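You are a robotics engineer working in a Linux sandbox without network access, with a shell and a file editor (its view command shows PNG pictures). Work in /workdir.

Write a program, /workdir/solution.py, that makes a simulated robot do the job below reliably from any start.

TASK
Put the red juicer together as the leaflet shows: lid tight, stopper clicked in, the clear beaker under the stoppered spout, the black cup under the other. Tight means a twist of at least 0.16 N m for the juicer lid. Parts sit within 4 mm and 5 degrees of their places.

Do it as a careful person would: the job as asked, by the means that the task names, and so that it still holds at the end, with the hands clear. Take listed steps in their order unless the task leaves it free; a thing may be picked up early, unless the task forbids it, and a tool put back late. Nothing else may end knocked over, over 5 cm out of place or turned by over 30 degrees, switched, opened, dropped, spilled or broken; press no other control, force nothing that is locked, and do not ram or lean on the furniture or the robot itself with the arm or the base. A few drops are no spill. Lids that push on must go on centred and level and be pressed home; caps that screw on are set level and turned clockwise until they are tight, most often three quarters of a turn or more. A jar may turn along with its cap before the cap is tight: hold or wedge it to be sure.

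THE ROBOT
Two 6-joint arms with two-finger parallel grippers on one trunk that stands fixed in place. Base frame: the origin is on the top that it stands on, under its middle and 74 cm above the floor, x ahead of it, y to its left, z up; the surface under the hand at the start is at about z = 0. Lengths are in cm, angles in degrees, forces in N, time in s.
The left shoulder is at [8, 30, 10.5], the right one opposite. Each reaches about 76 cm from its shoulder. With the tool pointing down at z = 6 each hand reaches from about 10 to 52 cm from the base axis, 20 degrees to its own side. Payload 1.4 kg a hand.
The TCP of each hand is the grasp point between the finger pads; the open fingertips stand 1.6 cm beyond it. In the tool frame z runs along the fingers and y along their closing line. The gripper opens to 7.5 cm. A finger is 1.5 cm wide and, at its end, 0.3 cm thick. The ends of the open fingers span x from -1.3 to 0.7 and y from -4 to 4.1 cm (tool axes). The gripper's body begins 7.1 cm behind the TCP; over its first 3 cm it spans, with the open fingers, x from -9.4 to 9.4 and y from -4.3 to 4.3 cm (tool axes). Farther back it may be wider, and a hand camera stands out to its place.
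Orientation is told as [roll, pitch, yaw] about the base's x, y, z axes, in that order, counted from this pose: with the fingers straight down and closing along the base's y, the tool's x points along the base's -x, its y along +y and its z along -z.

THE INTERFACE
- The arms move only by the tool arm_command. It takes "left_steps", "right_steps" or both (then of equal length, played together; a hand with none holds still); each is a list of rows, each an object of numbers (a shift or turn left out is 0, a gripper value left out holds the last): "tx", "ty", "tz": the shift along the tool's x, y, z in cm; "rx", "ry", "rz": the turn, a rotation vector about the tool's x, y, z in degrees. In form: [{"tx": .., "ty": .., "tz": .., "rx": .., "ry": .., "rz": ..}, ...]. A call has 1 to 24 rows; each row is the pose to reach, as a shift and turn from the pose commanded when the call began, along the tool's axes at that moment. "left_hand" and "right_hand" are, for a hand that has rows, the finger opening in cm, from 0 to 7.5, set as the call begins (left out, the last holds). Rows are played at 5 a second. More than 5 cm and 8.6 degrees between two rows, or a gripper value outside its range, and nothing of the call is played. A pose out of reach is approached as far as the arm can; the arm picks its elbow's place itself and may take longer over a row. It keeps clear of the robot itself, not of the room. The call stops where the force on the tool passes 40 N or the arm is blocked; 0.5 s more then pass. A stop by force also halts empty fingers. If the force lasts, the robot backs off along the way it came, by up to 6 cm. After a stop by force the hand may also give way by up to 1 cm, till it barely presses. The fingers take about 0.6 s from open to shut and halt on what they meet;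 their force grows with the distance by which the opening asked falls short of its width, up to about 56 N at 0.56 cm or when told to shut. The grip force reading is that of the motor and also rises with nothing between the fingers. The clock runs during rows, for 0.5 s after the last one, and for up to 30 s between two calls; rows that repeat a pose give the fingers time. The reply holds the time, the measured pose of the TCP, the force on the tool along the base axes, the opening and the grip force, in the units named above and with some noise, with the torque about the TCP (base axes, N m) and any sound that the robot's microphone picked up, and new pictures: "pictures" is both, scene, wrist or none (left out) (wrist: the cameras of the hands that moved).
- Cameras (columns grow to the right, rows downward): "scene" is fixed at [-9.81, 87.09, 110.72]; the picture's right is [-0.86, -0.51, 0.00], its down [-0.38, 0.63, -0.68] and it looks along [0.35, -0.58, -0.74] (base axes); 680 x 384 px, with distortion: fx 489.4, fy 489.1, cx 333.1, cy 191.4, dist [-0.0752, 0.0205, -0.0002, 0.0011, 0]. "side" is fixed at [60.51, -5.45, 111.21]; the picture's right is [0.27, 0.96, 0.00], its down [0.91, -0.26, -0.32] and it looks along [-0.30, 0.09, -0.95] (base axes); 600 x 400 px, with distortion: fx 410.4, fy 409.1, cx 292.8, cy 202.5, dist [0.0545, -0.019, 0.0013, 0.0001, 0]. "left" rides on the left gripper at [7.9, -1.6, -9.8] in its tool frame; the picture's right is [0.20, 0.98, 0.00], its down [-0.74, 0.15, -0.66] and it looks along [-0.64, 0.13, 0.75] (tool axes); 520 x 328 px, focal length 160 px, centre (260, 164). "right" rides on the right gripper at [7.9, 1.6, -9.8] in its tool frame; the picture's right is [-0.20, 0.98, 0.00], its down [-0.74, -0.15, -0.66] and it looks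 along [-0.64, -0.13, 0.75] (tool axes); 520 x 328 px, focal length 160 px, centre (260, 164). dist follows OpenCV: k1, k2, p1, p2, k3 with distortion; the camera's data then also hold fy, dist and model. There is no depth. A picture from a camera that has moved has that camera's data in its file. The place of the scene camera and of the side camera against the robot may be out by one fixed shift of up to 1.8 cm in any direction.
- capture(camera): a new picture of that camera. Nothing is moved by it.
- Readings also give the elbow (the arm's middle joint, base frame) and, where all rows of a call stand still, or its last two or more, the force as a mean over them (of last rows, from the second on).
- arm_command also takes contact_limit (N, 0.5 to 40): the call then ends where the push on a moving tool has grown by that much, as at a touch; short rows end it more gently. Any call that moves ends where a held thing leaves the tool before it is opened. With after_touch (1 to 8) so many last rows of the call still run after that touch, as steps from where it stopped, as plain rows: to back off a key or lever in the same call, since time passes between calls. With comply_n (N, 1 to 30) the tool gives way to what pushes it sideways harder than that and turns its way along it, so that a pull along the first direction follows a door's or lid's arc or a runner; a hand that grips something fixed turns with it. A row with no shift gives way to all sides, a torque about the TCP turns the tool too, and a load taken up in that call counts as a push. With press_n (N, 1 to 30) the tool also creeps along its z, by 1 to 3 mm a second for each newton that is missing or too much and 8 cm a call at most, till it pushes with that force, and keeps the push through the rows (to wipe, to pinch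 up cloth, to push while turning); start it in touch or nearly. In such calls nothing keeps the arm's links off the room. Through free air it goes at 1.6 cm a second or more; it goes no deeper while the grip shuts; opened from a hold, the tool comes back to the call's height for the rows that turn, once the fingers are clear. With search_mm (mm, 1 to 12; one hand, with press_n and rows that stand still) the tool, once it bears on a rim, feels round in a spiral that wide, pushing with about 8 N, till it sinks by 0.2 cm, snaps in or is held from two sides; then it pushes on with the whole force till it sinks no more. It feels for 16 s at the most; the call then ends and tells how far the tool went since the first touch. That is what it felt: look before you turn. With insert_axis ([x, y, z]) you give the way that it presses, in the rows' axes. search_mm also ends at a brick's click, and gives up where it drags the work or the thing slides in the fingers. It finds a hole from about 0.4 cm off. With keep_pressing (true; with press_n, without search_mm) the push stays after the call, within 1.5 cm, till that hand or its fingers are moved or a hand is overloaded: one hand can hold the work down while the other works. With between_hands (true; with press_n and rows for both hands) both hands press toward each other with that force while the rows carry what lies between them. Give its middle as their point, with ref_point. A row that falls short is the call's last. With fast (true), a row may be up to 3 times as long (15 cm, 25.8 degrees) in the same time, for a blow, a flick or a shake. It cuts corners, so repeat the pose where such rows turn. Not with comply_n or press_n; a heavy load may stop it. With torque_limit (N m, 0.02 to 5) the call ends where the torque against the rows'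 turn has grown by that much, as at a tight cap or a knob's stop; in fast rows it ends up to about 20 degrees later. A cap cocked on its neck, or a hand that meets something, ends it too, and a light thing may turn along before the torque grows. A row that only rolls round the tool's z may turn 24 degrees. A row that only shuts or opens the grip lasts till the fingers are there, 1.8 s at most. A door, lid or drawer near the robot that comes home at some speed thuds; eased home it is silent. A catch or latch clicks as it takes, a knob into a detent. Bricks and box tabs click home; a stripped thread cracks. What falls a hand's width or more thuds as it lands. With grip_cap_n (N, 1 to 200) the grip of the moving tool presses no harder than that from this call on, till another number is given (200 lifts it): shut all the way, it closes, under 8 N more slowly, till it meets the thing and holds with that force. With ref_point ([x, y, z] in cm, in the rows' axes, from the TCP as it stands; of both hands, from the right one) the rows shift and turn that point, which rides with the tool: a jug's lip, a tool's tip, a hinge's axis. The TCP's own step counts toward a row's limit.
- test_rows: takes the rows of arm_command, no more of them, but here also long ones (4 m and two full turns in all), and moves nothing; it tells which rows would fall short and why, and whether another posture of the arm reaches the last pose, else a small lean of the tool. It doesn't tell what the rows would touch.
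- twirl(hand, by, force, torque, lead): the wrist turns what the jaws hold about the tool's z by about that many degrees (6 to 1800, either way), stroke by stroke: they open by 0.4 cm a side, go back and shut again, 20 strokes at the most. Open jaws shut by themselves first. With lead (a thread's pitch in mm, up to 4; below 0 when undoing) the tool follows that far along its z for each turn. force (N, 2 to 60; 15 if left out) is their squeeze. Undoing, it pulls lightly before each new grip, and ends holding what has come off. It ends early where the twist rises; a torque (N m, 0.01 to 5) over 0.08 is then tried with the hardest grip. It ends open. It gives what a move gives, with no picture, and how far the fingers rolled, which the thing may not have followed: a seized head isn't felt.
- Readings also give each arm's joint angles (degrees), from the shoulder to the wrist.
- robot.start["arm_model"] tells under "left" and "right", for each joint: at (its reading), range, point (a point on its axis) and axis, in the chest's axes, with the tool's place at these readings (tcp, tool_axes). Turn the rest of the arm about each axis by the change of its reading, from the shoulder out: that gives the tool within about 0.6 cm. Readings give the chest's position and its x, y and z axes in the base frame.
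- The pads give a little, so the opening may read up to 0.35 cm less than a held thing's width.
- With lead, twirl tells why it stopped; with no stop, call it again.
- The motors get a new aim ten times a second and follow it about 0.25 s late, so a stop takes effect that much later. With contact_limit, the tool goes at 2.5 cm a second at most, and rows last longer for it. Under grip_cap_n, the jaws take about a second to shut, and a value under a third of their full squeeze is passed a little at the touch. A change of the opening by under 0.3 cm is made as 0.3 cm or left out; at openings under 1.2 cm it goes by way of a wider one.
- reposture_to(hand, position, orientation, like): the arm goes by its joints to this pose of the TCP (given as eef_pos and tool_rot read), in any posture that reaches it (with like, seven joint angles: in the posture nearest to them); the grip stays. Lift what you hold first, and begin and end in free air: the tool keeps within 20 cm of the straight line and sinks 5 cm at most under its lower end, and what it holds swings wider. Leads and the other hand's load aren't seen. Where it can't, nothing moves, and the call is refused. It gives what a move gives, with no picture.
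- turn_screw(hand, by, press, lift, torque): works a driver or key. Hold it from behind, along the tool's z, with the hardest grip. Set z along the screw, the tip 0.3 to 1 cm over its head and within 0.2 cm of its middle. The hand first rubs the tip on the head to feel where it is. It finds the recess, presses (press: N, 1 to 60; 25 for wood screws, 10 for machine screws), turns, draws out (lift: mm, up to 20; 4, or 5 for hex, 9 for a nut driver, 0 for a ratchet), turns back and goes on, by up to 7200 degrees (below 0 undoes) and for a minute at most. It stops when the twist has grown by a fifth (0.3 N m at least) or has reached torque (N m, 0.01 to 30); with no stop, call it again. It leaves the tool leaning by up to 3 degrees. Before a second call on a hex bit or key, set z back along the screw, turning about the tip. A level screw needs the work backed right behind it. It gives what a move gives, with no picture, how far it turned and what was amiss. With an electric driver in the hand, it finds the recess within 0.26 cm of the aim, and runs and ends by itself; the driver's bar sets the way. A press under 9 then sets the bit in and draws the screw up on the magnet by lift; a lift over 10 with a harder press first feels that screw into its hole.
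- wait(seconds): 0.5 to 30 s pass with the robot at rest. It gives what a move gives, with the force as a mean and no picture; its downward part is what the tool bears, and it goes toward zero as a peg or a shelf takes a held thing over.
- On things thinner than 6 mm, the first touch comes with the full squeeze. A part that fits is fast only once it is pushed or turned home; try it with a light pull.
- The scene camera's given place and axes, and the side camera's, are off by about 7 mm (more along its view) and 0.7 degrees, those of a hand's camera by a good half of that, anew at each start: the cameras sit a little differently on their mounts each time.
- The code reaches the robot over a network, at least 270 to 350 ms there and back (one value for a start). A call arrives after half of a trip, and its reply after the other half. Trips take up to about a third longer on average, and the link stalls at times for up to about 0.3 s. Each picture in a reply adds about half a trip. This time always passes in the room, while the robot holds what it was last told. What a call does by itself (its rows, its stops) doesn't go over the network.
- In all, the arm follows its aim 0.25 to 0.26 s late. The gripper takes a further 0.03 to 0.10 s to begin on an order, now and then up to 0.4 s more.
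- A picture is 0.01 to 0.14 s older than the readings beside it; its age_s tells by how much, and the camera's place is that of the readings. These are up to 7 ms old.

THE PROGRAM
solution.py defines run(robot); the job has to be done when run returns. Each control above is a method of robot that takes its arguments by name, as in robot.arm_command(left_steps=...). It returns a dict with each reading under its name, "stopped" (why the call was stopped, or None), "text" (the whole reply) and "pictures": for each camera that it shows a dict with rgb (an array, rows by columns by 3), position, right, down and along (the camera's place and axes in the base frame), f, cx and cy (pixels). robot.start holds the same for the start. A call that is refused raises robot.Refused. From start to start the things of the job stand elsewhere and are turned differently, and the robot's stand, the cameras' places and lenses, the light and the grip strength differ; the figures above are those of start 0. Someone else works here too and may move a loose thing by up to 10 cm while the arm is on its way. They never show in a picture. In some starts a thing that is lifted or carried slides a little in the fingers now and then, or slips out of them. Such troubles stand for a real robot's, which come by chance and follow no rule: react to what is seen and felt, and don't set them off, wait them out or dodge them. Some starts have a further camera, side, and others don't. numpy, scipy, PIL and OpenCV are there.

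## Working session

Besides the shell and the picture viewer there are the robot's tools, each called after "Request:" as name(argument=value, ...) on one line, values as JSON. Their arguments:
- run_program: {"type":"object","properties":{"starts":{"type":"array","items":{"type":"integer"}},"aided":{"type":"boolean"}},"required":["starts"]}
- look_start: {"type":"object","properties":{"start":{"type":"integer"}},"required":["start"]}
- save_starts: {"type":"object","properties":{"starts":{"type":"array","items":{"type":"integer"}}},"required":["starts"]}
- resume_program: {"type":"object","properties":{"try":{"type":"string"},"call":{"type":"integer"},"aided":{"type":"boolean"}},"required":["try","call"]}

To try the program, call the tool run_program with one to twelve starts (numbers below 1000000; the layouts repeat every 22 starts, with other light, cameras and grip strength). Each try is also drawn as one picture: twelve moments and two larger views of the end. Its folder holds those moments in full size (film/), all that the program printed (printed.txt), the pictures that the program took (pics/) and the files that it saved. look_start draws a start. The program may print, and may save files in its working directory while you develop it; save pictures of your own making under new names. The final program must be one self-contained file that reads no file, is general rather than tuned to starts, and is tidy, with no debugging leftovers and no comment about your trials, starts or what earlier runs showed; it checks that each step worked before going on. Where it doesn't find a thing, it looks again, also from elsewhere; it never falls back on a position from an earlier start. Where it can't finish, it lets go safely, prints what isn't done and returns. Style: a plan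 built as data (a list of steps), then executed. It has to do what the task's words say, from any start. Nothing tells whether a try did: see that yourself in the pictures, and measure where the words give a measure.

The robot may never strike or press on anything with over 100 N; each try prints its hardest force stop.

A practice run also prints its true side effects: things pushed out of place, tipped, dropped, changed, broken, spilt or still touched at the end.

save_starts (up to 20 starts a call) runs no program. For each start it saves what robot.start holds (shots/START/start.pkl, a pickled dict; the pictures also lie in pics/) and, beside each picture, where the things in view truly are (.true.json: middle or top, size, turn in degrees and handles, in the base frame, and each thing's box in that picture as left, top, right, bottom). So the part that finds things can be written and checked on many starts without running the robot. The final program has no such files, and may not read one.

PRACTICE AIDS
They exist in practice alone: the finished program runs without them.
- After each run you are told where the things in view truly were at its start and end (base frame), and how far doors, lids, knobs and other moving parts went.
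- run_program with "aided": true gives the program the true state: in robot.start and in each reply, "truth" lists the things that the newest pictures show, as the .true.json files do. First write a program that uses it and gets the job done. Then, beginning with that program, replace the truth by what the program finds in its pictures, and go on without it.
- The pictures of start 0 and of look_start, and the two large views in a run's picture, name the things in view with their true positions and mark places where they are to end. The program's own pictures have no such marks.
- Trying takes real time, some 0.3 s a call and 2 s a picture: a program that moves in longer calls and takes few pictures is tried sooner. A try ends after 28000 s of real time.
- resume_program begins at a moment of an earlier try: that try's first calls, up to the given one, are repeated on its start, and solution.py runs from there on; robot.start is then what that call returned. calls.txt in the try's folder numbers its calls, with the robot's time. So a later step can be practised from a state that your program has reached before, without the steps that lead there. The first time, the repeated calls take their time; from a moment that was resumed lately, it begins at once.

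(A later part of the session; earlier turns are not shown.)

```bash
cd /workdir; cat src/handling.py
```

```text
from contextlib import suppress
from functools import partial, reduce
from itertools import chain as in_turn, cycle
from cell import *
# --- cut ---

# ----------------------------------------------------------------------------------------
# Taking parts and setting them into their seats.
# ----------------------------------------------------------------------------------------

HOVER = 3.0 * UP
HOME = 0.45                         # a part that bears no higher than this has reached its seat
UNKEYED = 1.4                       # how far above its seat the auger rests until it has found its key
SNUG, ASTRAY = spreads(0.12, (1, 1, 2.5)), spreads((0.6, 0.6, 1.0), (5, 5, 10))
# Ways from a grip into free air, as points so far back along the fingers and so far up, and their costs.
WAYS_OUT = {((0, 3), (0, 3.1)): 3, ((0, 3), (5, 6)): 0, ((0, 3), (0, 8)): 1, ((0, 3), (5, 3)): 1.5,
            ((4, 0), (8, 0)): 2, ((3, 0), (4, 0)): 4}


@dataclass
class Seat:
    """Where a part belongs: on which part (None: the table), its pose there, and the way out of it."""
    on: str
    local: np.ndarray
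    way: tuple
    drop: float = 0.0       # how far it may fall, where the fingers cannot follow it down
    sweep: int = 0          # through how many degrees it may have to be turned to find its key
    play: float = 4.5       # by how many degrees it may be seen to be turned

    @property
    def support(self):
        """The part that bears it; None where it stands on the table."""
        return self.on if self.local[2, 3] else None

    def pose(self, scene):
        return scene[self.on] @ self.local if self.on else self.local

    def way_out(self, scene):
        return scene[self.on][:3, :3] @ self.way if self.on else self.way

    def grip_on(self, name):
        """The grip by which a part is brought here."""
        return PARTS[name].waist if is_toppled(self.local) else PARTS[name].grip


SEATS = {
    "drum": Seat("base", standing(z=12.5), (0, 0, 6.5)),
    "wiper": Seat("drum", standing(z=0.6), (0, 0, 8.0), drop=2.0, play=30),
    "strainer": Seat("drum", standing(z=0.6), (0, 0, 8.0), drop=1.0),
    "auger": Seat("drum", standing(z=0.6), (0, 0, 8.0), sweep=70),
    "lid": Seat("drum", standing(z=6.5), (0, 0, 2.9)),
    "hopper": Seat("lid", standing(z=5.5), (0, 0, 3.3)),
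    "pusher": Seat("lid", standing(z=2.5), (0, 0, 9.0)),
    "stopper": Seat("drum", standing(SOCKET[0], z=2.45), (0, 0, 2.4)),
    "beaker": Seat("base", standing(-10.8), (-3, 0, 0.8)),
    "cup": Seat("base", standing(10.8), (3, 0, 0.8)),
}


def skin_at(name, frames):
    """Small spheres over a part's surface."""
    return carried(frames, np.insert(PARTS[name].skin, 3, 0.2, axis=1))


def seat_offset(cell, name):
    """A part's pose in the frame of its seat."""
    return inverse(SEATS[name].pose(cell.scene())) @ cell.pose_of(name)


def is_over_seat(cell, name):
    offset = seat_offset(cell, name)
    return np.hypot(*offset[:2, 3]) < 2.5 and not is_toppled(offset)


def is_seated(cell, name):
    offset, period = seat_offset(cell, name), PARTS[name].period
    return (np.hypot(*offset[:2, 3]) < 0.3 and abs(offset[2, 3]) < HOME and tilt_of(offset) < 4
            and (not period or abs(wrapped(yaw_of(offset), period)) < SEATS[name].play))


# -- choosing grips -----------------------------------------------------------------------

def picking_strains(cell, name, frame):
    """For each hand, the strain of each grip that lifts a part from a pose."""
    scene, opening = cell.scene(name), PARTS[name].grip.opening
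    frame, least = (PARTS[name].at_rest(frame), 0.13) if is_toppled(frame) else (frame, 0.3)
    return {hand: cell.space(hand, scene, parked=True).strains(name, frame, HOVER, opening, least)
            for hand in cell.hands}


def placing_strains(cell, name, scene):
    """For each hand, the strain of each grip that leads a part into its seat."""
    seat, strains = SEATS[name], {}
    lowest, way = shifted(seat.pose(scene), seat.drop * UP), seat.way_out(scene) - seat.drop * UP
    for hand in cell.hands:
        plain = cell.space(hand, scene, parked=True).strains(name, lowest, way, PARTS[name].grip.width + 1, 0.2)
        strains[hand] = np.max([turned(plain, turn) for turn in range(0, seat.sweep + 1, 10)], axis=0)
    return strains


def free_spots(cell, name, avoid=np.empty((0, 3)), count=6):
    """Yield well spread places on the table for a part, each with the yaws at which it has room there."""
    scene, part = cell.scene(name), PARTS[name]
    spots = np.array([(x, y, 0.0) for x in range(20, 50, 2) for y in range(-56, 67, 2)])
    others = [apply(frame, PARTS[other].skin) for other, frame in scene.items()]
    columns = [hand.tool.chain.column[:, :3] for hand in cell.hands]
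    taken = cKDTree(np.vstack([*others, *columns, cell.clutter.data, avoid])[:, :2])
    room = taken.query(spots[:, :2])[0] - np.percentile(np.hypot(*part.skin[:, :2].T), 70)
    detour = sum(np.linalg.norm(spots - cell.pose_of(end)[:3, 3], axis=1) for end in (name, "base"))
    merit, yaws = np.where(room > 2, np.minimum(room, 7) - detour / 15, -np.inf), HEADINGS[:part.period // 10 or 1]
    for _ in range(count):
        if np.isfinite(merit.max()):
            spot = spots[merit.argmax()]
            yield spot, yaws[taken.query(apply(standing(*spot, yaws), part.skin)[..., :2])[0].min(1) > 1.5]
            merit[np.linalg.norm(spots - spot, axis=1) < 9] = -np.inf


def table_stops(cell, name, avoid=np.empty((0, 3))):
    """Yield seats on the table for a part, each with the strains of its grips there."""
    for spot, yaws in free_spots(cell, name, avoid):
        there = picking_strains(cell, name, pose(spot))
        for yaw in yaws:
            yield Seat(None, standing(*spot, yaw), HOVER), {hand: turned(there[hand], yaw) for hand in there}


def lying_stops(cell, name, avoid=np.empty((0, 3))):
    """Yield costs, hands, grips and seats that lay a toppled part down anew, so that it can be stood up from there."""
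    part, frame, rest = PARTS[name], cell.pose_of(name), cell.scene(name)
    if not (part.waist and is_toppled(frame)):
        return
    point = pose(part.waist.point)
    across = np.concatenate([part.waist.poses(HEADINGS[:1], tilt) @ point @ standing(yaw=(0, 180)) @ inverse(point)
                             for tilt in range(40, 151, 10)])
    around = standing(yaw=HEADINGS)[:, None] @ across

    def strains(hand, at, tools):
        series = shifted((at @ tools).reshape(-1, 1, 4, 4), np.outer((0, 1), HOVER))
        space = cell.space(hand, {**rest, name: at}, parked=True)
        return space.strain(series, part.waist.opening, 0.1).reshape(tools.shape[:-2])

    pickings = {hand: strains(hand, frame, around) for hand in cell.hands}
    for (spot, _), heading in product(free_spots(cell, name, avoid, 4), range(0, 360, 30)):
        there = pose(spot) @ part.resting(heading)
        totals = {hand: picking + strains(hand, there, across) for hand, picking in pickings.items()}
        hand = min(totals, key=lambda hand: totals[hand].min())
        cost = totals[hand].min() + cramp(cell.space(hand, rest).gaps_to_things(skin_at(name, there)))
        if cost < 40:
            onward = best_grip(name, picking_strains(cell, name, there))[0]
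            yield cost + onward, hand, around.reshape(-1, 4, 4)[totals[hand].argmin()], Seat(None, there, HOVER)


def cheapest(options, complaint, failing_that=()):
    """Of tuples that begin with a cost, the rest of the cheapest."""
    for group in (options, failing_that):
        cost, *choice = min(group, key=lambda option: option[0], default=(np.inf,))
        if np.isfinite(cost):
            return choice
    raise Failure(complaint)


def choose_transfer(cell, name):
    """A hand, a grip and a seat: the part's own or, where no one grip will do, a stop on the table."""
    pickings = picking_strains(cell, name, cell.pose_of(name))
    placings = placing_strains(cell, name, cell.scene(name))
    options = [(*best_grip(name, pickings, placings), SEATS[name])]
    if options[0][0] > best_grip(name, pickings)[0] + best_grip(name, placings)[0] + 5:
        stops = [(stop, strains, best_grip(name, strains, placings)[0] + 2)
                 for stop, strains in table_stops(cell, name)]
        detours = {hand: reduce(np.minimum, (strains[hand] + onward for _, strains, onward in stops), np.inf + picking)
                   for hand, picking in pickings.items()}
        for stop, strains, onward in stops:
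            cost, hand, grip = best_grip(name, pickings, strains)
            options.append((cost + min(onward, best_grip(name, strains, detours)[0] + 4), hand, grip, stop))
    return cheapest(options, f"no grip takes the {name} to its place", lying_stops(cell, name))


# -- coming and going ---------------------------------------------------------------------

def way_out(cell, hand, tool, opening):
    """Two poses that lead from a grip into free air, as moves in the tool's own axes."""
    ways = np.array([[shifted(tool @ pose(-back * UP), rise * UP)
                      for back, rise in (*np.linspace((0, 0), near, 4)[1:], *np.linspace(near, far, 7)[1:])]
                     for near, far in WAYS_OUT])
    space = cell.space(hand)
    strains = space.strain(ways[:, :3], opening, -0.1) + 2 * space.strain(ways[:, 3:], opening, 0.3)
    return inverse(tool) @ ways[np.argmin(strains + list(WAYS_OUT.values())), 2::6]


def back_off(cell, hand, opening):
    """Open the fingers, and draw them out into free air."""
    hand.set_fingers(opening)
    hand.glide(*hand.pose @ way_out(cell, hand, hand.pose, opening), pace=2 * GENTLE)


def reach(cell, hand, name, grip, opening):
    """Bring the open hand to a pose on a part, making sure by sight that the part is still there."""
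    cell.park(cell.other(hand))
    thing, bottom = cell.things[name], cell.bottom_of(name)
    witnesses = set(cell.things) - set(cell.scene(bottom))
    near, far = grip @ way_out(cell, hand, thing.pose @ grip, opening)
    cell.travel(hand, thing.pose @ far, opening)
    cell.things[bottom].loosen(spreads(0.2, 1))
    seen = witnesses & cell.look(hand, bottom)
    if seen:
        hand.glide(thing.pose @ near, pace=2 * GENTLE)
        if not witnesses & cell.look(hand):
            hand.glide(thing.pose @ far, pace=2 * GENTLE)
            seen = witnesses & cell.look(hand, bottom)
    if not seen:
        expected = thing.pose
        cell.locate(bottom)
        if (np.abs(twist_between(expected, thing.pose)) > spreads(1, 10)).any():
            raise Failure(f"the {bottom} has been moved")
        cell.park(cell.other(hand))
        cell.travel(hand, thing.pose @ far, opening)
    hand.glide(thing.pose @ near, thing.pose @ grip, pace=1.5 * GENTLE)
    if not hand.settle(thing.pose @ grip):
        raise Failure(f"the {hand.side} hand does not get to the {name}")


def squeeze(hand, grip, name):
    hand.set_fingers(0, grip.force)
    if abs(hand.opening - grip.width) > 0.8:
        raise Failure(f"the fingers did not close on the {name}")


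def lift(cell, hand):
    """Raise the held part out of its seat, or off the table as far as there is room above it."""
    name, scene = hand.load, cell.scene(hand.load)
    if is_over_seat(cell, name):
        rise = max(SEATS[name].way[2] - seat_offset(cell, name)[2, 3], 0) * UP
    else:
        room = cell.space(hand, scene).gaps_to_things(skin_at(name, shifted(cell.pose_of(name), HOVER))).min()
        rise = HOVER if room > 0 else HOVER / 3
    target = shifted(hand.pose, rise)
    for _ in range(3):
        if hand.pose[2, 3] < target[2, 3] - 0.25 - 0.4 * (rise[2] == HOVER[2]):
            hand.glide(target, pace=1.5 * GENTLE)


def grasp(cell, hand, name, pinch):
    squeeze(hand, pinch, name)
    cell.things[name].ride_on(hand.tool)
    cell.things[name].loosen(spreads(0.15, 2.5))
    hand.load = name


def pick(cell, hand, name, grip, pinch):
    """Take a part, lift it, and see how it sits in the fingers."""
    reach(cell, hand, name, grip, pinch.opening)
    try:
        grasp(cell, hand, name, pinch)
    except Failure:
        if SEATS[name].sweep and is_over_seat(cell, name):      # the fingers would have met it, had it been up
            cell.put(name, SEATS[name].on, SEATS[name].pose(cell.scene()), SNUG)
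        raise
    lift(cell, hand)
    cell.look(hand, name)


def inspect(cell, hand, name, guesses):
    """Find out where a part has come to rest; each guess is a support, a pose and its doubt."""
    cell.put(name, *guesses[0])
    further = cell.views(apply(guesses[0][1], PARTS[name].middle), 3, name)
    for pictures in in_turn([[cell.hand_picture(hand)]], further):
        for picture in pictures:
            cell.study(picture)
        for guess in guesses:
            cell.put(name, *guess)
            if any([cell.confirms(picture, name) for picture in pictures]):
                return
    cell.put(name, None, guesses[0][1], ASTRAY)
    cell.locate(name)


class Placing:
    """The way of a held part into a seat."""

    def __init__(self, cell, hand, seat):
        self.cell, self.hand, self.seat, self.name = cell, hand, seat, hand.load
        self.thing, self.space = cell.things[self.name], cell.space(hand, cell.scene(self.name), parked=True)
        self.grip, offset = seat.grip_on(self.name), inverse(self.goal(0)) @ self.thing.pose
        self.near = np.hypot(*offset[:2, 3]) < 2.5
        self.way, yaws = seat.way[2] * UP if self.near else seat.way_out(cell.scene()), fitting_turns(self.name)
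        seated = self.goal(yaws) @ inverse(self.thing.local)
        tools = shifted(seated[:, None], np.linspace(seat.drop * UP, self.way, 3))
        strains = self.space.strain(tools, hand.opening + 1, -0.2)
        strains = (np.max([turned(strains, turn) for turn in range(0, seat.sweep + 1, 10)], axis=0)
                   + self.near * np.abs(wrapped(yaws - yaw_of(offset))) / 5)
        self.strain, self.yaw = strains.min(), yaws[strains.argmin()]
        self.key_yaws = cycle(self.yaw + np.r_[5:seat.sweep + 1:5, seat.sweep - 2:0:-5])

    def goal(self, yaw):
        return self.cell.pose_of(self.seat.on) @ self.seat.local @ standing(yaw=yaw)

    def tool(self, shift):
        """The tool's pose with the part shifted from its seat."""
        return shifted(self.goal(self.yaw) @ inverse(self.thing.local), shift)

    def height(self):
        return self.thing.pose[2, 3] - self.goal(0)[2, 3]

    def carry_out(self):
        if np.isinf(self.strain):
            raise Failure(f"the {self.name} cannot be set down as it is held")
        self.arrive()
        if self.seat.support:
            self.insert()
        else:
            self.set_down()
        self.release()

    def arrive(self):
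        """Hover over the seat, and follow it if it has been moved."""
        cell, hand = self.cell, self.hand
        if not hand.is_at(self.tool(self.way), spreads(2.5, 12)):
            cell.park(cell.other(hand))
            cell.travel(hand, self.tool(self.way))
            self.thing.loosen(spreads(0.15, 1.5))
            cell.things["base"].loosen(spreads(0.1, 0.5))
            seen = cell.look(hand, self.name)
            if self.seat.on and not seen - {self.name, *cell.scene("base")}:
                cell.review()
            if not hand.is_at(self.tool(self.way), spreads(3, 15)):
                raise Failure(f"the {self.name} is no longer over its seat")
        hand.glide(self.tool(self.way), self.tool(self.way[2] * UP))
        hand.settle(self.tool(self.way[2] * UP), self.thing.local[:3, 3])

    def floor(self):
        """How far down the part is to be guided."""
        if not self.seat.drop:
            return -1.2
        heights = np.arange(0, self.way[2], 0.2)
        joints = self.space.chain.solve(self.tool(heights[:, None] * UP))
        return heights[self.space.clearances(joints, self.hand.opening + 0.6).min(1) < 0.1].max(initial=-0.2) + 0.2

    def lower(self, floor):
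        """Let the part down till it bears on something or gets to the floor."""
        while self.height() > floor + 0.2:
            before = self.height()
            step = min(np.clip(before, 0.6, 1.0), before - floor)
            self.hand.lean(self.tool((before - step) * UP), rows=3)
            if before - self.height() < 0.25 * step:
                break

    def set_down(self):
        """Feel for the table.  That push shoves the part aside, so it is centred again where its place counts."""
        self.lower(-2.0)
        if self.seat.on:
            self.aim_again(0.3)

    def insert(self):
        """Lower the part till it is home; where it catches on the way, feel round or aim again."""
        floor = self.floor()
        self.lower(floor)
        for attempt in range(7):
            if self.seat.sweep and self.height() < 2:
                with suppress(Failure):
                    self.find_key()
                if self.sinks():
                    return
                self.lower(floor)
                continue
            if self.height() < max(floor, 0) + HOME:
                break
            if attempt % 2:
                self.aim_again(0.6)
            else:
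                self.hand.relax()
                self.hand.feel_round(5 + attempt / 2)
            self.lower(floor)
        if self.height() > max(floor, 0) + HOME:
            raise Failure(f"the {self.name} does not go down")
        if self.height() < -0.9:
            self.hand.load = None
            raise Failure(f"the {self.name} was not felt to bear on anything")

    def aim_again(self, rise):
        """Lift the part just clear of what it bears on, and centre it by sight."""
        above = (self.height() + rise) * UP
        self.hand.relax()
        self.hand.glide(self.tool(above))
        self.thing.loosen(spreads(0.15, 1.5))
        before = self.height()
        self.cell.look(self.hand, self.name)
        self.hand.settle(self.tool(above + (self.height() - before) * UP), self.thing.local[:3, 3])

    def find_key(self):
        """Turn a keyed part under a light push till it sinks."""
        resting = self.height()
        for yaw in islice(self.key_yaws, 14):
            self.yaw = yaw
            if self.height() < max(resting - 0.3, 0.85):
                break
            self.hand.lean(self.tool((resting - 0.7) * UP), rows=3)
        self.yaw = yaw_of(inverse(self.goal(0)) @ self.thing.pose)

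    def sinks(self):
        """Let a keyed part slide down between the fingers; where they find it still up, they take it again."""
        hand, goal = self.hand, self.goal(self.yaw)
        hand.relax()
        hand.set_fingers(self.grip.width + 0.9)
        foot = apply(hand.pose, self.grip.point) - self.grip.height * UP
        self.thing.reset(hand.tool, inverse(hand.pose) @ standing(*foot, yaw_of(goal)), SNUG)
        hand.glide(self.tool(UNKEYED * UP))
        hand.settle(self.tool(UNKEYED * UP))
        hand.set_fingers(0, self.grip.force)
        return hand.opening < self.grip.width / 2

    def release(self):
        """Let the part go, and see where it has come to rest."""
        cell, hand, name, support = self.cell, self.hand, self.name, self.seat.support
        hand.relax()
        held, goal = self.thing.pose, self.goal(self.yaw)
        cell.put(name, support, *((goal, SNUG) if support else (held, 2.5 * SNUG)))
        hand.load = None
        back_off(cell, hand, self.grip.width + 1 if support else self.grip.opening)
        if self.seat.drop:
            inspect(cell, hand, name, [(support, goal, SNUG), (support, held, ASTRAY)])
        else:
            cell.look(hand)


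def transfer(cell, name, hand, grip, seat):
    pick(cell, hand, name, grip, seat.grip_on(name))
    Placing(cell, hand, seat).carry_out()


def put_aside(cell, name, avoid):
    """Stand a loose part somewhere else on the table, away from some points."""
    pickings = picking_strains(cell, name, cell.pose_of(name))
    options = [(*best_grip(name, pickings, strains), stop) for stop, strains in table_stops(cell, name, avoid)]
    choice = cheapest(options, f"there is no room to put the {name} aside", lying_stops(cell, name, avoid))
    transfer(cell, name, *choice)


def in_the_way(cell, points, margin=1.2):
    """The loose parts, other than the base, that come near some points."""
    def gap(name):
        return PARTS[name].tree.query(apply(inverse(cell.pose_of(name)), points), distance_upper_bound=margin)[0].min()

    return [name for name in cell.loose() if name != "base" and gap(name) < margin]


def with_room(cell, choose, places):
    """What choose() returns, once the loose parts near some places that make it fail are put aside."""
    def works_without(names):
        with suppress(Failure):
            return choose(cell.less(names))

    if choice := works_without([]):
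        return choice
    distances = {name: cdist(places[:, :2], cell.pose_of(name)[None, :2, 3]).min() for name in cell.loose()}
    near = sorted((name for name in distances if 1 < distances[name] < 28 and name != "base"), key=distances.get)
    if near and works_without(near):
        blockers = near
        for name in reversed(near):
            if works_without(fewer := [other for other in blockers if other != name]):
                blockers = fewer
        for name in blockers:
            put_aside(cell, name, np.vstack([keep_free(cell), *(place + disc(14) for place in places)]))
    return choose(cell)


def disc(radius):
    return np.vstack([circle(ring_radius, 0, 2) for ring_radius in np.arange(radius, 0, -3.0)])


def keep_free(cell):
    """Points that cover the ground around the base."""
    return apply(cell.pose_of("base"), disc(19))


def let_go(cell):
    """After a failure: set down what is held, free the hands, and look for what has been lost."""
    for hand in cell.hands:
        hand.mishaps.append(hand.pose)
        lost = [name for name, thing in cell.things.items() if thing.parent is hand.tool and name != hand.load]
        spheres = hand.tool.true_chain().hand_spheres(hand.pose, hand.opening)
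        if hand.load:
            hand.relax()
            lift(cell, hand)
            placings = [Placing(cell, hand, Seat(None, standing(*spot, yaw), HOVER))
                        for spot, yaws in free_spots(cell, hand.load) for yaw in yaws]
            options = [(placing.strain, placing) for placing in placings]
            cheapest(options, f"there is no room to set the {hand.load} down")[0].carry_out()
        elif lost or cell.space(hand).gaps_to_things(spheres).min() < 1:
            last_seen = [cell.pose_of(name) for name in lost]
            for name, frame in zip(lost, last_seen):
                cell.put(name, None, frame, ASTRAY)
            back_off(cell, hand, min(hand.opening + 1.5, WIDE_OPEN))
            for name, frame in zip(lost, last_seen):
                support, seat = SEATS[name].support, SEATS[name].pose(cell.scene())
                if support and np.hypot(*(frame - seat)[:2, 3]) < 4:
                    inspect(cell, hand, name, [(support, seat, SNUG), (support, shifted(seat, UP), ASTRAY)])
                else:
                    cell.locate(name)
```

```bash
cd /workdir; cat src/hands.py; cat src/belief.py
```

```text
from finding import *
# --- cut ---

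# ----------------------------------------------------------------------------------------
# One arm with its gripper and camera.  All poses given to it are true poses of the tool.
# ----------------------------------------------------------------------------------------

WIDE_OPEN = 7.5
ROWS_PER_CALL = 24
BRISK, CARRYING, GENTLE = spreads(4.2, 7.2), spreads(3.2, 5.5), spreads(0.8, 3.0)     # longest rows
PARKED = np.array([-45, -42, 122, 38, 90, 0.0])


def read_pose(reply, side):
    return pose(reply[f"{side}_eef_pos"], euler("xyz", *reply[f"{side}_tool_rot"]) @ TOOL_DOWN)


def mirrored(joints, side):
    """A posture of the left arm, for the arm on the given side."""
    return joints if side == "left" else (joints - (0, 0, 0, 0, 180, 0)) * (-1, 1, 1, 1, -1, -1)


def paced(poses, longest):
    """Indices into finely spaced poses that make rows which start and end slowly."""
    shifts = np.linalg.norm(np.diff(poses[:, :3, 3], axis=0), axis=1)
    turns = np.linalg.norm(turn_of(poses[1:, :3, :3] @ np.swapaxes(poses[:-1, :3, :3], 1, 2)), axis=1)
    effort = np.r_[0, np.cumsum(np.maximum(shifts / longest[0], turns / longest[3]))]
    count = int(effort[-1]) + 3
    speeds = np.minimum(np.minimum(np.arange(count), np.arange(count)[::-1]) / 3 + 1 / 3, 1)
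    marks = np.cumsum(speeds) / speeds.sum() * effort[-1]
    return np.minimum(np.searchsorted(effort, marks), len(poses) - 1)


class Hand:
    def __init__(self, robot, side, belief):
        self.robot, self.side, self.belief = robot, side, belief
        self.aim = read_pose(robot.start, side)         # the pose last commanded, as the motors count
        self.tool = Tool(belief, Chain(side, robot.start), self.aim)
        self.mount = inverse(self.aim) @ camera_pose(robot.start["pictures"][side])
        self.camera = Frame(belief, self.tool, self.mount, spreads(0.3, 0.35))
        self.opening, self.twist, self.sounds = robot.start[f"{side}_grip_width"], 0.0, ""
        self.load = None                                # the name of the part that it carries
        self.mishaps = []                               # poses at which a step has failed

    @property
    def pose(self):
        return self.tool.pose

    @property
    def joints(self):
        return self.tool.true_chain().solve(self.pose)

    def spheres(self, joints=None):
        """Rough spheres around the whole arm, as it stands or in a given posture."""
        chain = self.tool.true_chain()
        joints = self.joints if joints is None else joints
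        fingers = beads((-1, 0, -2), (-4, 0, -6), 6.0)
        return np.vstack([carried(chain.forward(joints)[0], np.vstack([fingers, chain.palm])),
                          chain.link_spheres(joints), chain.column])

    def command(self, readings, origin, opening=None, **options):
        """Play rows that lead from an origin to the given poses.  Returns whether they were cut short."""
        steps = inverse(origin) @ np.array(readings)
        shifts, turns = steps[:, :3, 3], turn_of(steps)
        rows = np.c_[shifts, np.degrees(turns)].tolist()
        options[f"{self.side}_steps"] = [dict(zip(("tx", "ty", "tz", "rx", "ry", "rz"), row)) for row in rows]
        if opening is not None:
            options[f"{self.side}_hand"] = float(np.clip(opening, 0, WIDE_OPEN))
        try:
            reply = self.robot.arm_command(**options)
        except self.robot.Refused as refusal:
            raise Failure(f"a move of the {self.side} hand was refused ({refusal})") from refusal
        self.tool.moved_to(read_pose(reply, self.side))
        self.opening, self.twist = reply[f"{self.side}_grip_width"], reply[f"{self.side}_moment"][2]
        self.sounds += str(reply.get("heard") or "")
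        stopped = reply["stopped"] or ""
        short = bool(stopped) or any("out of reach" in key for key in reply)
        self.aim = self.tool.reading if short else self.aim @ pose(shifts[-1], rotation(turns[-1]))
        if "left the tool" in stopped:
            name, self.load = self.load or "grip", None
            raise Failure(f"the {self.side} hand lost the {name}")
        if stopped and not options.keys() & {"torque_limit", "search_mm"}:
            raise Failure(stopped)
        return short

    def follow(self, poses, **options):
        """Move through true poses, counted from where the tool has got to."""
        readings, origin = [self.tool.reading_for(target) for target in poses], self.tool.reading
        for first in range(0, len(readings), ROWS_PER_CALL):
            batch = readings[first:first + ROWS_PER_CALL]
            if self.command(batch, origin, **options):
                return True
            origin = batch[-1]
        return False

    def glide(self, *targets, pace=GENTLE):
        """Move along straight lines through poses."""
        legs = [(start, twist_between(start, end)) for start, end in zip((self.pose, *targets), targets)]
        poses = np.array([nudged(start, share * twist) for start, twist in legs for share in np.linspace(0, 1, 100)])
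        self.follow(poses[paced(poses, pace)])

    def haul(self, *targets, within):
        """Glide with a load that makes the arm give, and pull on until it has followed."""
        self.glide(*targets, pace=1.5 * GENTLE)
        for _ in range(3):
            if not self.is_at(targets[-1], within):
                self.glide(targets[-1], pace=1.5 * GENTLE)

    def swing(self, postures, **options):
        """Move through free air along straight lines of the joints."""
        joints = np.vstack([np.linspace(a, b, int(6 * np.abs(a - b).max()) + 2)
                            for a, b in zip(postures, postures[1:])])
        poses = self.tool.true_chain().forward(joints)[0]
        self.follow(poses[paced(poses, CARRYING if self.load else BRISK)], **options)
        self.aim = self.tool.reading

    def settle(self, target, point=(0, 0, 0)):
        """Work off what friction leaves between the tool and a target; returns whether it got near.

        What counts most is the place of a point that rides with the tool.
        """
        for _ in range(4):
            miss = twist_between(self.pose @ pose(point), target @ pose(point))
            if (np.abs(miss) > spreads(0.1, 0.7)).any():
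                self.follow([target])
        self.aim = self.tool.reading
        return self.is_at(target, spreads(0.55, 4))

    def is_at(self, target, within):
        return (np.abs(twist_between(self.pose, target)) < within).all()

    def lean(self, target, rows=2):
        """Go toward a near pose while in touch with something, without building up side force.

        The command is set beyond the target by the present lag, within bounds.
        """
        lag = np.clip(twist_between(self.tool.reading, self.aim), -spreads(0.4, 1.2), spreads(0.4, 1.2))
        self.aim_at(nudged(self.tool.reading_for(target), lag), rows)

    def aim_at(self, reading, rows):
        twist = twist_between(self.aim, reading)
        rows = max(rows, int(np.abs(twist / CARRYING).max() * 1.8) + 1)
        return self.command([nudged(self.aim, share * twist) for share in np.linspace(0, 1, rows + 1)[1:]], self.aim)

    def relax(self):
        """Take back the push of a command that lies beyond where the tool has got to."""
        self.aim_at(self.tool.reading, 2)

    def feel_round(self, millimetres):
        """Press down lightly and spiral outward till the held part sinks."""
        down = (-self.pose[2, :3]).tolist()
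        self.command([self.aim] * 2, self.aim, press_n=4, search_mm=millimetres, insert_axis=down)
        self.aim = self.tool.reading

    def set_fingers(self, opening, force=200):
        self.command([self.aim] * 2, self.aim, opening, grip_cap_n=force)

    def capture(self):
        """A picture from the hand's camera, with the hand's own shape hidden."""
        data = self.robot.capture(camera=self.side)["pictures"][self.side]
        self.tool.moved_to(camera_pose(data) @ inverse(self.mount))
        picture = Picture(data, self.camera)
        self.hide_from(picture)
        return picture

    def hide_from(self, picture):
        for piece in FINGER:
            for side in (-1, 1):
                picture.hide_hull(apply(self.pose, (np.array(piece) + (0, self.opening / 2, 0)) * (1, side, 1)))
        for xs, ys, zs in (((-9.2, 0.7), (-6.2, 6.2), (-8, -6.3)), ((-8.5, 0), (-4.5, 4.5), (-13, -8))):
            picture.hide_hull(apply(self.pose, [(x, y, z) for x in xs for y in ys for z in zs]))

    def check_mount(self, picture):
        """Learn from the open fingers' edges how the camera sits on the hand."""
        points, tangents = along_lines(FINGER_EDGES[:, 0], FINGER_EDGES[:, 1], 0.1)
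        points = points + (0, self.opening / 2, 0)
        outline = Outline(np.vstack([points, points * (1, -1, 1)]), np.vstack([tangents, tangents * (-1, 1, -1)]),
                          np.full((2 * len(points), 3), 0.7))
        outline.weights *= 0.3
        jacobian = relative_jacobian(self.tool, self.camera)
        prior = self.belief.doubt(jacobian) + MODEL_ERROR
        twist, posterior, agreement = outline.fit(picture, self.pose, prior, outline.search(picture, self.pose, prior))
        if agreement > 0.7:
            self.belief.update(jacobian, prior, twist, posterior)
        picture.refresh()
import copy
from scipy.linalg import block_diag
from planning import *
# --- cut ---

# ----------------------------------------------------------------------------------------
# What is known of every pose, as one Kalman filter.  The arms' readings are off by some
# degrees, so their errors are estimated along with the cameras' mounts and the parts' places.
# ----------------------------------------------------------------------------------------

STANDING = (1, 1, 0.01, 0.01, 0.01, 1)      # scales the doubt about a thing that stands on the table
TOPPLED = (1, 1, 0.15, 0.5, 0.5, 1.3)       # about one that lies on its side
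PINCHED = (1, 0.6, 1, 0.7, 1, 0.7)          # and about one between the fingers, in the tool's axes


class Belief:
    """The joint covariance of small corrections to all its members."""

    def __init__(self):
        self.members, self.covariance = [], np.zeros((0, 0))

    def enrol(self, member, deviations):
        member.slots = np.arange(len(deviations)) + len(self.covariance)
        self.members.append(member)
        self.covariance = block_diag(self.covariance, np.diag(deviations ** 2))

    def loosen(self, slots, deviations, kept=1.0, basis=np.eye(6)):
        """Keep only a share of what is known about some corrections, and add fresh doubt."""
        self.covariance[slots] *= kept
        self.covariance[:, slots] *= kept
        self.covariance[np.ix_(slots, slots)] += basis * np.square(deviations) @ basis.T

    def tried(self, guess, bar=np.inf):
        """Call a function that scores a guess.  Unless the score is over a bar, all that it has changed is undone."""
        members, covariance = list(self.members), self.covariance.copy()
        states = [dict(vars(member)) for member in members]
        score = guess()
        if score <= bar:
            self.members, self.covariance = members, covariance
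            for member, state in zip(members, states):
                vars(member).update(state)
        return score

    def doubt(self, jacobian):
        return jacobian @ self.covariance @ jacobian.T

    def update(self, jacobian, prior, twist, posterior=None):
        """Take in that a twist with the prior covariance came out as given, with the posterior."""
        gain = self.covariance @ jacobian.T @ np.linalg.inv(prior)
        for member in self.members:
            member.correct(gain[member.slots] @ twist)
        if posterior is not None:
            self.covariance -= gain @ (prior - posterior) @ gain.T
            self.covariance = (self.covariance + self.covariance.T) / 2


class Frame:
    """An uncertain pose that rides on a parent: a tool, another frame, or None for the room."""

    def __init__(self, belief, parent, local, deviations):
        self.belief, self.parent, self.local = belief, parent, local
        belief.enrol(self, deviations)

    @property
    def pose(self):
        return self.parent.pose @ self.local if self.parent else self.local

    def jacobian(self):
        """How the corrections move this frame, as twists about the room's origin."""
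        result = self.parent.jacobian() if self.parent else np.zeros((6, len(self.belief.covariance)))
        result[:, self.slots] = adjoint(self.pose)
        return result

    def correct(self, change):
        self.local = twisted(self.local, change)

    def reset(self, parent, local, deviations):
        self.parent, self.local = parent, local
        self.belief.loosen(self.slots, deviations, kept=0)

    def loosen(self, deviations):
        """Allow for a small move: a held thing swings about the fingers, one on the table stays on it."""
        if isinstance(self.parent, Tool):
            self.belief.loosen(self.slots, deviations * PINCHED, basis=adjoint(inverse(self.local)))
        elif self.parent:
            self.belief.loosen(self.slots, deviations)
        else:
            scales = TOPPLED if is_toppled(self.local) else STANDING
            self.belief.loosen(self.slots, deviations * scales, basis=adjoint(pose(axes=self.local[:3, :3].T)))

    def rides_on(self, frames):
        return self in frames or (isinstance(self.parent, Frame) and self.parent.rides_on(frames))

    def ride_on(self, parent):
        """Change the parent, keeping the pose and all that is known about it."""
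        rows, covariance = relative_jacobian(self, parent), self.belief.covariance
        self.parent, self.local = parent, inverse(parent.pose) @ self.pose if parent else self.pose
        covariance[self.slots] = rows @ covariance
        covariance[:, self.slots] = covariance @ rows.T

    def frozen(self):
        """A frame that stays where this one is now, and shares its doubt."""
        twin = Frame(self.belief, self, np.eye(4), np.zeros(6))
        twin.ride_on(None)
        return twin

    def doubt(self, observer=None):
        """The covariance of this frame's twist against an observer, or against the room."""
        return self.belief.doubt(relative_jacobian(self, observer))


class Tool:
    """Where a tool truly is, given where its motors say that it is."""
    OFFSETS, STAND, PLAY = slice(0, 6), slice(6, 12), slice(12, 18)
    SAG = np.radians([0, 0, 0, 0.6, 0.9, 0.64])       # for each N m of load
    PLAY_SPREAD = spreads(0.1, 0.25)                    # what the model misses; it fades with travel

    def __init__(self, belief, chain, reading):
        self.belief, self.chain, self.reading = belief, chain, reading
        self.errors = np.r_[np.zeros(6), 0, 0, -0.5, 0, np.radians(-0.9), 0, np.zeros(6)]
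        belief.enrol(self, np.r_[np.radians([0.4, 0.5, 0.5, 3, 1.5, 2]), spreads((1.2, 0.8, 0.8), (0.3, 0.5, 0.01)),
                                 self.PLAY_SPREAD])

    @property
    def pose(self):
        return self.truly(self.reading)

    def posture(self, reading):
        """The true joint angles, and the pose of the arm's stand against its nominal place."""
        joints, foot = self.chain.solve(reading), pose(self.chain.foot)
        stand = twisted(foot, self.errors[self.STAND]) @ inverse(foot)
        return joints + np.degrees(self.errors[self.OFFSETS] + self.SAG * self.chain.wrist_loads(joints)), stand

    def truly(self, reading):
        joints, stand = self.posture(reading)
        return twisted(stand @ self.chain.forward(joints)[0], self.errors[self.PLAY])

    def reading_for(self, target):
        """The reading at which the tool truly has the target pose."""
        reading = self.chain.forward(self.true_chain().solve(target) - np.degrees(self.errors[self.OFFSETS]))[0]
        for _ in range(3):
            reading = reading @ inverse(self.truly(reading)) @ target
        return reading

    def true_chain(self):
        """The arm's chain with its foot and joint limits where they truly are."""
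        chain = copy.copy(self.chain)
        chain.foot = chain.foot + self.errors[self.STAND][:3]
        chain.limits = chain.limits + np.degrees(self.errors[self.OFFSETS])[:, None]
        return chain

    def jacobian(self):
        joints, stand = self.posture(self.reading)
        points, axes = self.chain.axes(joints)
        result = np.zeros((6, len(self.belief.covariance)))
        result[:, self.slots] = np.hstack([adjoint(stand) @ np.vstack([np.cross(points, axes).T, axes.T]),
                                           adjoint(stand @ pose(self.chain.foot)), adjoint(self.pose)])
        return result

    def correct(self, change):
        self.errors = self.errors + change

    def moved_to(self, reading):
        kept = np.exp(-np.linalg.norm(twist_between(self.reading, reading) / spreads(25, 60)))
        self.errors[self.PLAY] *= kept
        self.belief.loosen(self.slots[self.PLAY], self.PLAY_SPREAD * np.sqrt(1 - kept ** 2), kept)
        self.reading = reading


def relative_jacobian(frame, observer):
    """How the corrections move a frame against an observer, as twists in its own axes."""
    return adjoint(inverse(frame.pose)) @ (frame.jacobian() - (observer.jacobian() if observer else 0))
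```

```bash
cd /workdir; ls tools; cat tools/nx.py | head -80; ls runs/043_start124 | head -30; grep -n "def support" -A22 src/vision.py
```

```text
__pycache__
ba.py
bk.py
bm.py
build.py
bv.py
by.py
common.py
crop.py
dev.py
ds.py
dt.py
ed.py
err.py
err2.py
err3.py
ev.py
feas.py
fit0.py
fr.py
g2.py
g3.py
g4.py
harness.py
kin.py
kinsim.py
ko.py
ks.sh
last.sh
lie.py
map.py
models0.py
mont.py
nl.sh
nm.py
np_.py
nw.py
nx.py
ov.sh
p.json
pic.py
pm.py
py
rz.py
sheet.py
sm.sh
stub.py
survey.py
t1.py
t2.py
t3.py
t4.py
tab.py
topple.py
wires.py
xlib.py
xp.py
zoom.py
"""dev plan: full job, with extra nudges to random aims"""
from harness import *
import handling
def tru(c,n):
    T=true_poses(c.robot.truth.values(),99);return (inverse(T['base'])@T[n])[:2,3]-SEATS[n].local[:2,3]
def extra(c,name,k):
    rng=np.random.default_rng(c.robot.n)
    for i in range(k):
        aim=np.r_[rng.uniform(-.4,.4,2),0]*(i<k-1);job.nudge(c,name,aim);c.measure(name)
G=job.grasp
def grasp(c,h,n,g):
    before=tru(c,n);e=seat_offset(c,n)[:2,3];G(c,h,n,g);c.robot.capture(camera='side');print('  G',N(),n,'est',fm(e,2),'true',fm(before,2),'->',fm(tru(c,n),2),'w',h.opening)
job.grasp=grasp
B=job.back_off
def back_off(c,h,o):
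    if c.step in(12,13,14,15):
        n='beaker' if c.step<14 else 'cup';c.robot.capture(camera='side');a=tru(c,n);B(c,h,o);c.robot.capture(camera='side');print('  B',N(),n,'est',fm(seat_offset(c,n)[:2,3],2),'true',fm(a,2),'->',fm(tru(c,n),2))
    else: B(c,h,o)
job.back_off=back_off
PLANX=job.PLAN[:13]+[('x',extra,'beaker',3)]+job.PLAN[13:14]+[('x',extra,'cup',2)]+job.PLAN[14:]
calls.txt
ck0.pkl
ck1.pkl
ck10.pkl
ck11.pkl
ck12.pkl
ck13.pkl
ck14.pkl
ck15.pkl
ck16.pkl
ck17.pkl
ck2.pkl
ck3.pkl
ck4.pkl
ck5.pkl
ck6.pkl
ck7.pkl
ck8.pkl
ck9.pkl
dev.txt
film
film.png
log.pkl
m390.pkl
m438.pkl
m489.pkl
m538.pkl
m588.pkl
m635.pkl
m684.pkl
210:    def support(self, picture, frame, shifts):
211-        """For each of some small shifts of the frame, how much of the outline the picture then shows.
212-
213-        Edges of either sign count, since a clear wall looks brighter than a shadow behind it.
214-        """
215-        pixels, normals = self.seen(picture, frame)
216-        steps = np.einsum("ni,nij->nj", normals, self.motion(picture, frame))[:, :3] @ shifts.T - EDGE_BIAS
217-        dark, bright = (picture.levels(pixels, normals, self.contrasts, steps + half) for half in (-0.5, 0.5))
218-        return self.weights @ np.tanh(np.abs(bright - dark))
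219-
220-    def fit(self, picture, frame, prior, twist, reaches=(4, 3, 2, 2)):
221-        """Refine a twist.  Returns it, its covariance, and the share of the edges that were found."""
222-        firmness = np.linalg.inv(prior)
223-        for reach in reaches:
224-            moved = twisted(frame, twist)
225-            pixels, normals = self.seen(picture, moved)
226-            offsets, clarity = picture.nearest_edges(pixels, normals, self.contrasts, reach)
227-            slopes, step = np.einsum("ni,nij->nj", normals, self.motion(picture, moved)), np.zeros(6)
228-            for _ in range(5):
229-                misses = offsets - slopes @ step
230-                weights = 0.5 * self.weights * clarity / (1 + (4 * misses / reach) ** 2)
231-                information = slopes.T @ (slopes * weights[:, None]) + firmness
232-                step = np.linalg.solve(information, slopes.T @ (weights * offsets) - firmness @ twist)
```

```bash
cd /workdir; cat tools/harness.py; cat solution.py
```

```text
"""Dev wrapper: logs to dev.txt, overlays, checkpoints.  go(robot, resume=(run,step), upto=N)"""
import os
for k in('OPENBLAS_NUM_THREADS','OMP_NUM_THREADS'): os.environ[k]='1'
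from dev import *
cv2.setNumThreads(1)
import job,handling,cell as cellmod,hands,traceback,functools,resource
from job import *
MODS=[job,handling,cellmod,hands]
class Proxy:
    def __init__(s,robot,n=0): s.r=robot;s.start=robot.start;s.n=n;s.truth={};s.t=0;s.note(robot.start);s.Refused=robot.Refused;s.log=[];s.last={}
    def note(s,r):
        for t in r.get('truth',[]) or []: s.truth[t['name']]=t
        s.fresh={t['name'] for t in r.get('truth',[]) or []};s.t=r.get('time_s',s.t)
    def __getattr__(s,k):
        if k.startswith('__') or k=='r': raise AttributeError(k)
        def f(**kw):
            r=getattr(s.r,k)(**kw);s.n+=1;s.note(r)
            if 'time_s' in r: s.last=r
            if r.get('stopped'): print('  STOP #%d'%s.n,r['stopped'])
            for x in r:
                if 'heard' in x or 'reach' in x: print('  NOTE #%d'%s.n,x,r[x])
            s.log.append((s.n,k,kw,{a:b for a,b in r.items() if a not in('pictures','text')}));return r
        return f
    def __getstate__(s): return dict(n=s.n,truth=s.truth,start=s.start,log=[],t=s.t,last={},fresh=set())
C=None
def fm(a,n=1): return '('+' '.join('%.*f'%(n,x) for x in np.ravel(a))+')'
def overlay(c,p,tag,ag):
    im=cv2.resize(np.uint8(np.clip(p.image*.8,0,1)**.7*255),None,fx=1.5,fy=1.5,interpolation=cv2.INTER_CUBIC);sc=c.scene();p.refresh()
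    for n in ag:
        o=Outline.of_part(p,sc,n,7)
        if len(o.points):
            for q in (o.seen(p,sc[n])[0]+.5)*1.5-.5: cv2.circle(im,np.int32(q*4),3,(0,255,255) if ag[n]>CONFIRMED else (255,0,255),-1,cv2.LINE_AA,2)
    if p.size[0]==520: im=np.ascontiguousarray(im[::-1,::-1])
    cv2.putText(im,tag,(5,18),0,.55,(255,255,0));cv2.imwrite('ov_%s.jpg'%tag.split()[0],im[...,::-1],[1,88])
INV={v:k for k,v in NAMES.items()}
def rel(c,n,ref):
    """estimated and true pose of n in ref"""
    R=c.robot;T=true_poses(R.truth.values(),99)
    if n not in T or ref not in T or n not in c.things or ref not in c.things: return ''
    a=inverse(T[ref])@T[n];b=inverse(c.pose_of(ref))@c.pose_of(n);P=PARTS[n].period
    mid=apply(b,PARTS[n].middle)[:2]-apply(a,PARTS[n].middle)[:2] if n not in OFF else (b-a)[:2,3]
    return '%s%s true%s%s t%s err%s%s t%.0f'%(n[:3],'' if INV[n] in R.fresh else '?',fm(a[:3,3]),' y%.0f'%wrapped(yaw_of(a),P) if P else '',R.truth[INV[n]]['tilt'],fm([*mid,b[2,3]-a[2,3]]),' y%.0f'%wrapped(yaw_of(b)-yaw_of(a),P) if P else '',tilt_of(b))
def patch(owner,name,before=None,after=None):
    f=getattr(owner,name)
    @functools.wraps(f)
    def g(*a,**k):
        if before: before(*a,**k)
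        r=f(*a,**k)
        if after: after(r,*a,**k)
        return r
    setattr(owner,name,g)
    if owner in MODS:
        for m in MODS:
            if getattr(m,name,None) is f: setattr(m,name,g)
def N(): return '#%d'%C.robot.n
def studied(ag,c,p,within=0):
    c.nl=getattr(c,'nl',0)+1;held=[h.load for h in c.hands if h.load]
    print('  L%d %s'%(c.nl,N()),' '.join('%s%.0f'%(n[:3],100*a) for n,a in ag.items()),*['| '+rel(c,n,'base') for n in held or [n for n in getattr(c,'watch',()) if n in ag]]);overlay(c,p,'%03d %s'%(c.nl,N()),ag)
patch(Cell,'study',after=studied)
def found(r,c,name,pics,bar=0,toppled=False):
    if (not r and bar<.4) or C.step: print('  find',N(),name,bar,toppled,r,fm(apply(c.pose_of(name),PARTS[name].middle))+' tilt%.0f'%tilt_of(c.pose_of(name)) if r else '','true',fm(C.robot.truth[INV[name]]['centre']) if INV[name] in C.robot.truth else '','cpu%.0f'%time.process_time())
patch(Cell,'find',after=found)
patch(Cell,'measure',after=lambda r,c,n:print('  measured',N(),rel(c,n,'base'),'est',fm(seat_offset(c,n)[:2,3],2),'baseyaw%.1f'%wrapped(yaw_of(c.pose_of('base'))-c.robot.truth['juicer base']['yaw'])))
patch(Cell,'measure',lambda c,n:pickle.dump((c,n),open('m%d.pkl'%c.robot.n,'wb')))
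patch(job,'nudge',lambda c,n,a:print('  nudge',N(),n,fm(a[:2],2)))
patch(handling,'grasp',after=lambda r,c,h,n,g:n in('beaker','cup') and print('  grasp',h.side,'closing',fm((inverse(c.pose_of('base'))@h.pose)[:2,1]),'at',fm((inverse(c.pose_of('base'))@h.pose)[:2,3]),'tilt%.0f'%(180-tilt_of(h.pose))))
patch(Cell,'locate',lambda c,n:print('  locate',N(),n))
patch(handling,'transfer',lambda c,n,h,g,s:print(' transfer',N(),n,h.side,'tilt%.0f'%(180-tilt_of(g)),'from',fm(c.pose_of(n)[:3,3],0),'to',s.on or fm(s.local[:2,3],0)))
patch(handling,'put_aside',lambda c,n,a:print(' aside',N(),n))
patch(handling,'inspect',after=lambda r,c,h,n,g:print('  inspected',N(),rel(c,n,'base')))
patch(handling,'squeeze',after=lambda r,h,g,n:print('  squeeze',N(),n,h.opening))
patch(handling,'let_go',lambda c:print(' let_go',N()))
patch(job,'best_course',after=lambda r,c:print('  best_course','stay' if r is None else '%d%s'%(sum(wrapped(yaw_of(b)-yaw_of(a)) for a,b in zip(r,r[1:])),fm((r[-1]-r[0])[:2,3],0)),'base',fm(c.pose_of('base')[:2,3]),'%.0f'%yaw_of(c.pose_of('base')),'cpu%.0f'%time.process_time()))
patch(handling,'reach',lambda c,h,n,g,o:n in('base','lid') and print('  reach',N(),n,h.side,'tilt%.0f'%(180-tilt_of(g))))
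patch(job,'wiper_skew',after=lambda r,c:print('  skew',N(),'%.1f'%r,rel(c,'wiper','drum')))
patch(job,'wind_up',after=lambda r,*a:print('  wind_up',N(),r))
patch(job,'best_pinch',after=lambda r,c:print('  pinch',N(),r[0].side,'dip%.0f'%(tilt_of(r[1])-90),'heading%.0f'%np.degrees(np.arctan2(r[1][1,2],r[1][0,2]))))
patch(Hand,'set_fingers',after=lambda r,h,o,f=0:o==0 and C.step==11 and print('  fingers',N(),f,h.opening))
def force(h): return fm(C.robot.last.get(h.side+'_force',[0]),0)
def lowered(r,p,floor,*a): print('  lower',N(),'h%.2f floor%.1f'%(p.height(),floor),'off',fm((p.thing.pose-p.goal(p.yaw))[:2,3],2),'F',force(p.hand))
patch(Placing,'lower',after=lowered)
for nm in('aim_again','find_key','sinks'): patch(Placing,nm,after=lambda r,p,*a,nm=nm:print('  ',nm,N(),'h%.2f'%p.height()))
patch(Hand,'feel_round',after=lambda r,h,mm:print('  feel',N(),mm,[(k,v) for k,v in C.robot.last.items() if not k.startswith(('left_','right_','chest','time','text','truth','pict','left j','right j')) and v]))
def pathed(r,sp,*a):
    if r is None: pickle.dump((sp,a),open('nopath%d.pkl'%C.robot.n,'wb'));print('  nopath',N())
patch(Space,'path',after=pathed)
patch(Space,'escape',after=lambda r,*a:print('  escape',N(),len(r)))
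import fcntl,ctypes,gc
LOCK=[]
def lock(c,*a,**k_):
    while not c.step and not LOCK:
        for k in range(2):
            f=open('/tmp/survey%d.lock'%k,'w')
            try: fcntl.flock(f,fcntl.LOCK_EX|fcntl.LOCK_NB);LOCK.append(f);return
            except OSError: f.close()
        time.sleep(1)
patch(Cell,'find',lock)
def status(c,args):
    gc.collect();ctypes.CDLL('libc.so.6').malloc_trim(0)
    while LOCK: LOCK.pop().close()
    for n in (args or ['base'])[:1]:
        if n!='base': print('   =',rel(c,n,'base'))
def final(c):
    R=c.robot
    for cam in ('scene','side'): R.capture(camera=cam)
    T=true_poses(R.truth.values(),99)
    if 'base' not in T: return
    whole=assembled(np.eye(4));whole['beaker']=standing(-10.8);out=[]
    for n in SEATS:
        if n not in T: out.append(n+'?');continue
        on=SEATS[n].on if SEATS[n].on in T else 'base';d=inverse(whole[n])@whole[on]@inverse(T[on])@T[n];P=PARTS[n].period;y=wrapped(yaw_of(d),P) if P else 0;t=R.truth[INV[n]]['tilt']
        bad=np.linalg.norm(d[:3,3])>.39 or abs(y)>4 or t>4 or (n=='lid' and d[2,3]>-.1)
        out.append(('!!' if bad else '')+n[:3]+(fm(d[:3,3])+'y%.0f t%d'%(y,t) if bad else '%.2f'%np.linalg.norm(d[:3,3])))
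    print('FINAL',' '.join(out))
def go(robot,resume=None,upto=None,plan=None,side=True,fix=None):
    global C
    t0=time.time();first=0;out=sys.stdout;sys.stdout=open('dev.txt','w',1);plan=(plan or job.PLAN)[:upto]
    if resume:
        c=pickle.load(open(glob.glob('/workdir/runs/%s*/ck%d.pkl'%resume)[0],'rb'));R=c.robot;R.r=robot;R.Refused=robot.Refused;first=resume[1];c.__dict__.setdefault('screwed',0)
    else:
        R=Proxy(robot)
        if not side: R.start={**R.start,'pictures':{k:v for k,v in R.start['pictures'].items() if k!='side'}}
        c=Cell(R)
    C=c;res='done'
    if fix: fix(c)
    stamp=lambda:'call %d sim%.0f real%.0f cpu%.0f'%(R.n,R.t,time.time()-t0,time.process_time())
    try:
        for k,step in list(enumerate(plan))[first:]:
            c.step=k;pickle.dump(c,open('ck%d.pkl'%k,'wb'));print('STEP',k,step[1].__name__,*step[2:],stamp())
            if not job.carry_out(c,*step):
                res='GAVE UP at %d %s'%(k,step[0]);break
            status(c,step[2:])
        else: pickle.dump(c,open('ck%d.pkl'%len(plan),'wb'))
    except Exception: traceback.print_exc(file=sys.stdout);res='CRASH'
    try: final(c)
    except Exception: traceback.print_exc(file=sys.stdout)
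    print('END',res,stamp(),'MB%d'%(resource.getrusage(0).ru_maxrss/1024))
    pickle.dump(R.log,open('log.pkl','wb'));sys.stdout=out;print(res)
import sys
sys.path[:0]=['/workdir/tools','/workdir/src']
def run(robot):
    from nx import go,PLANX
    go(robot,plan=PLANX)
```

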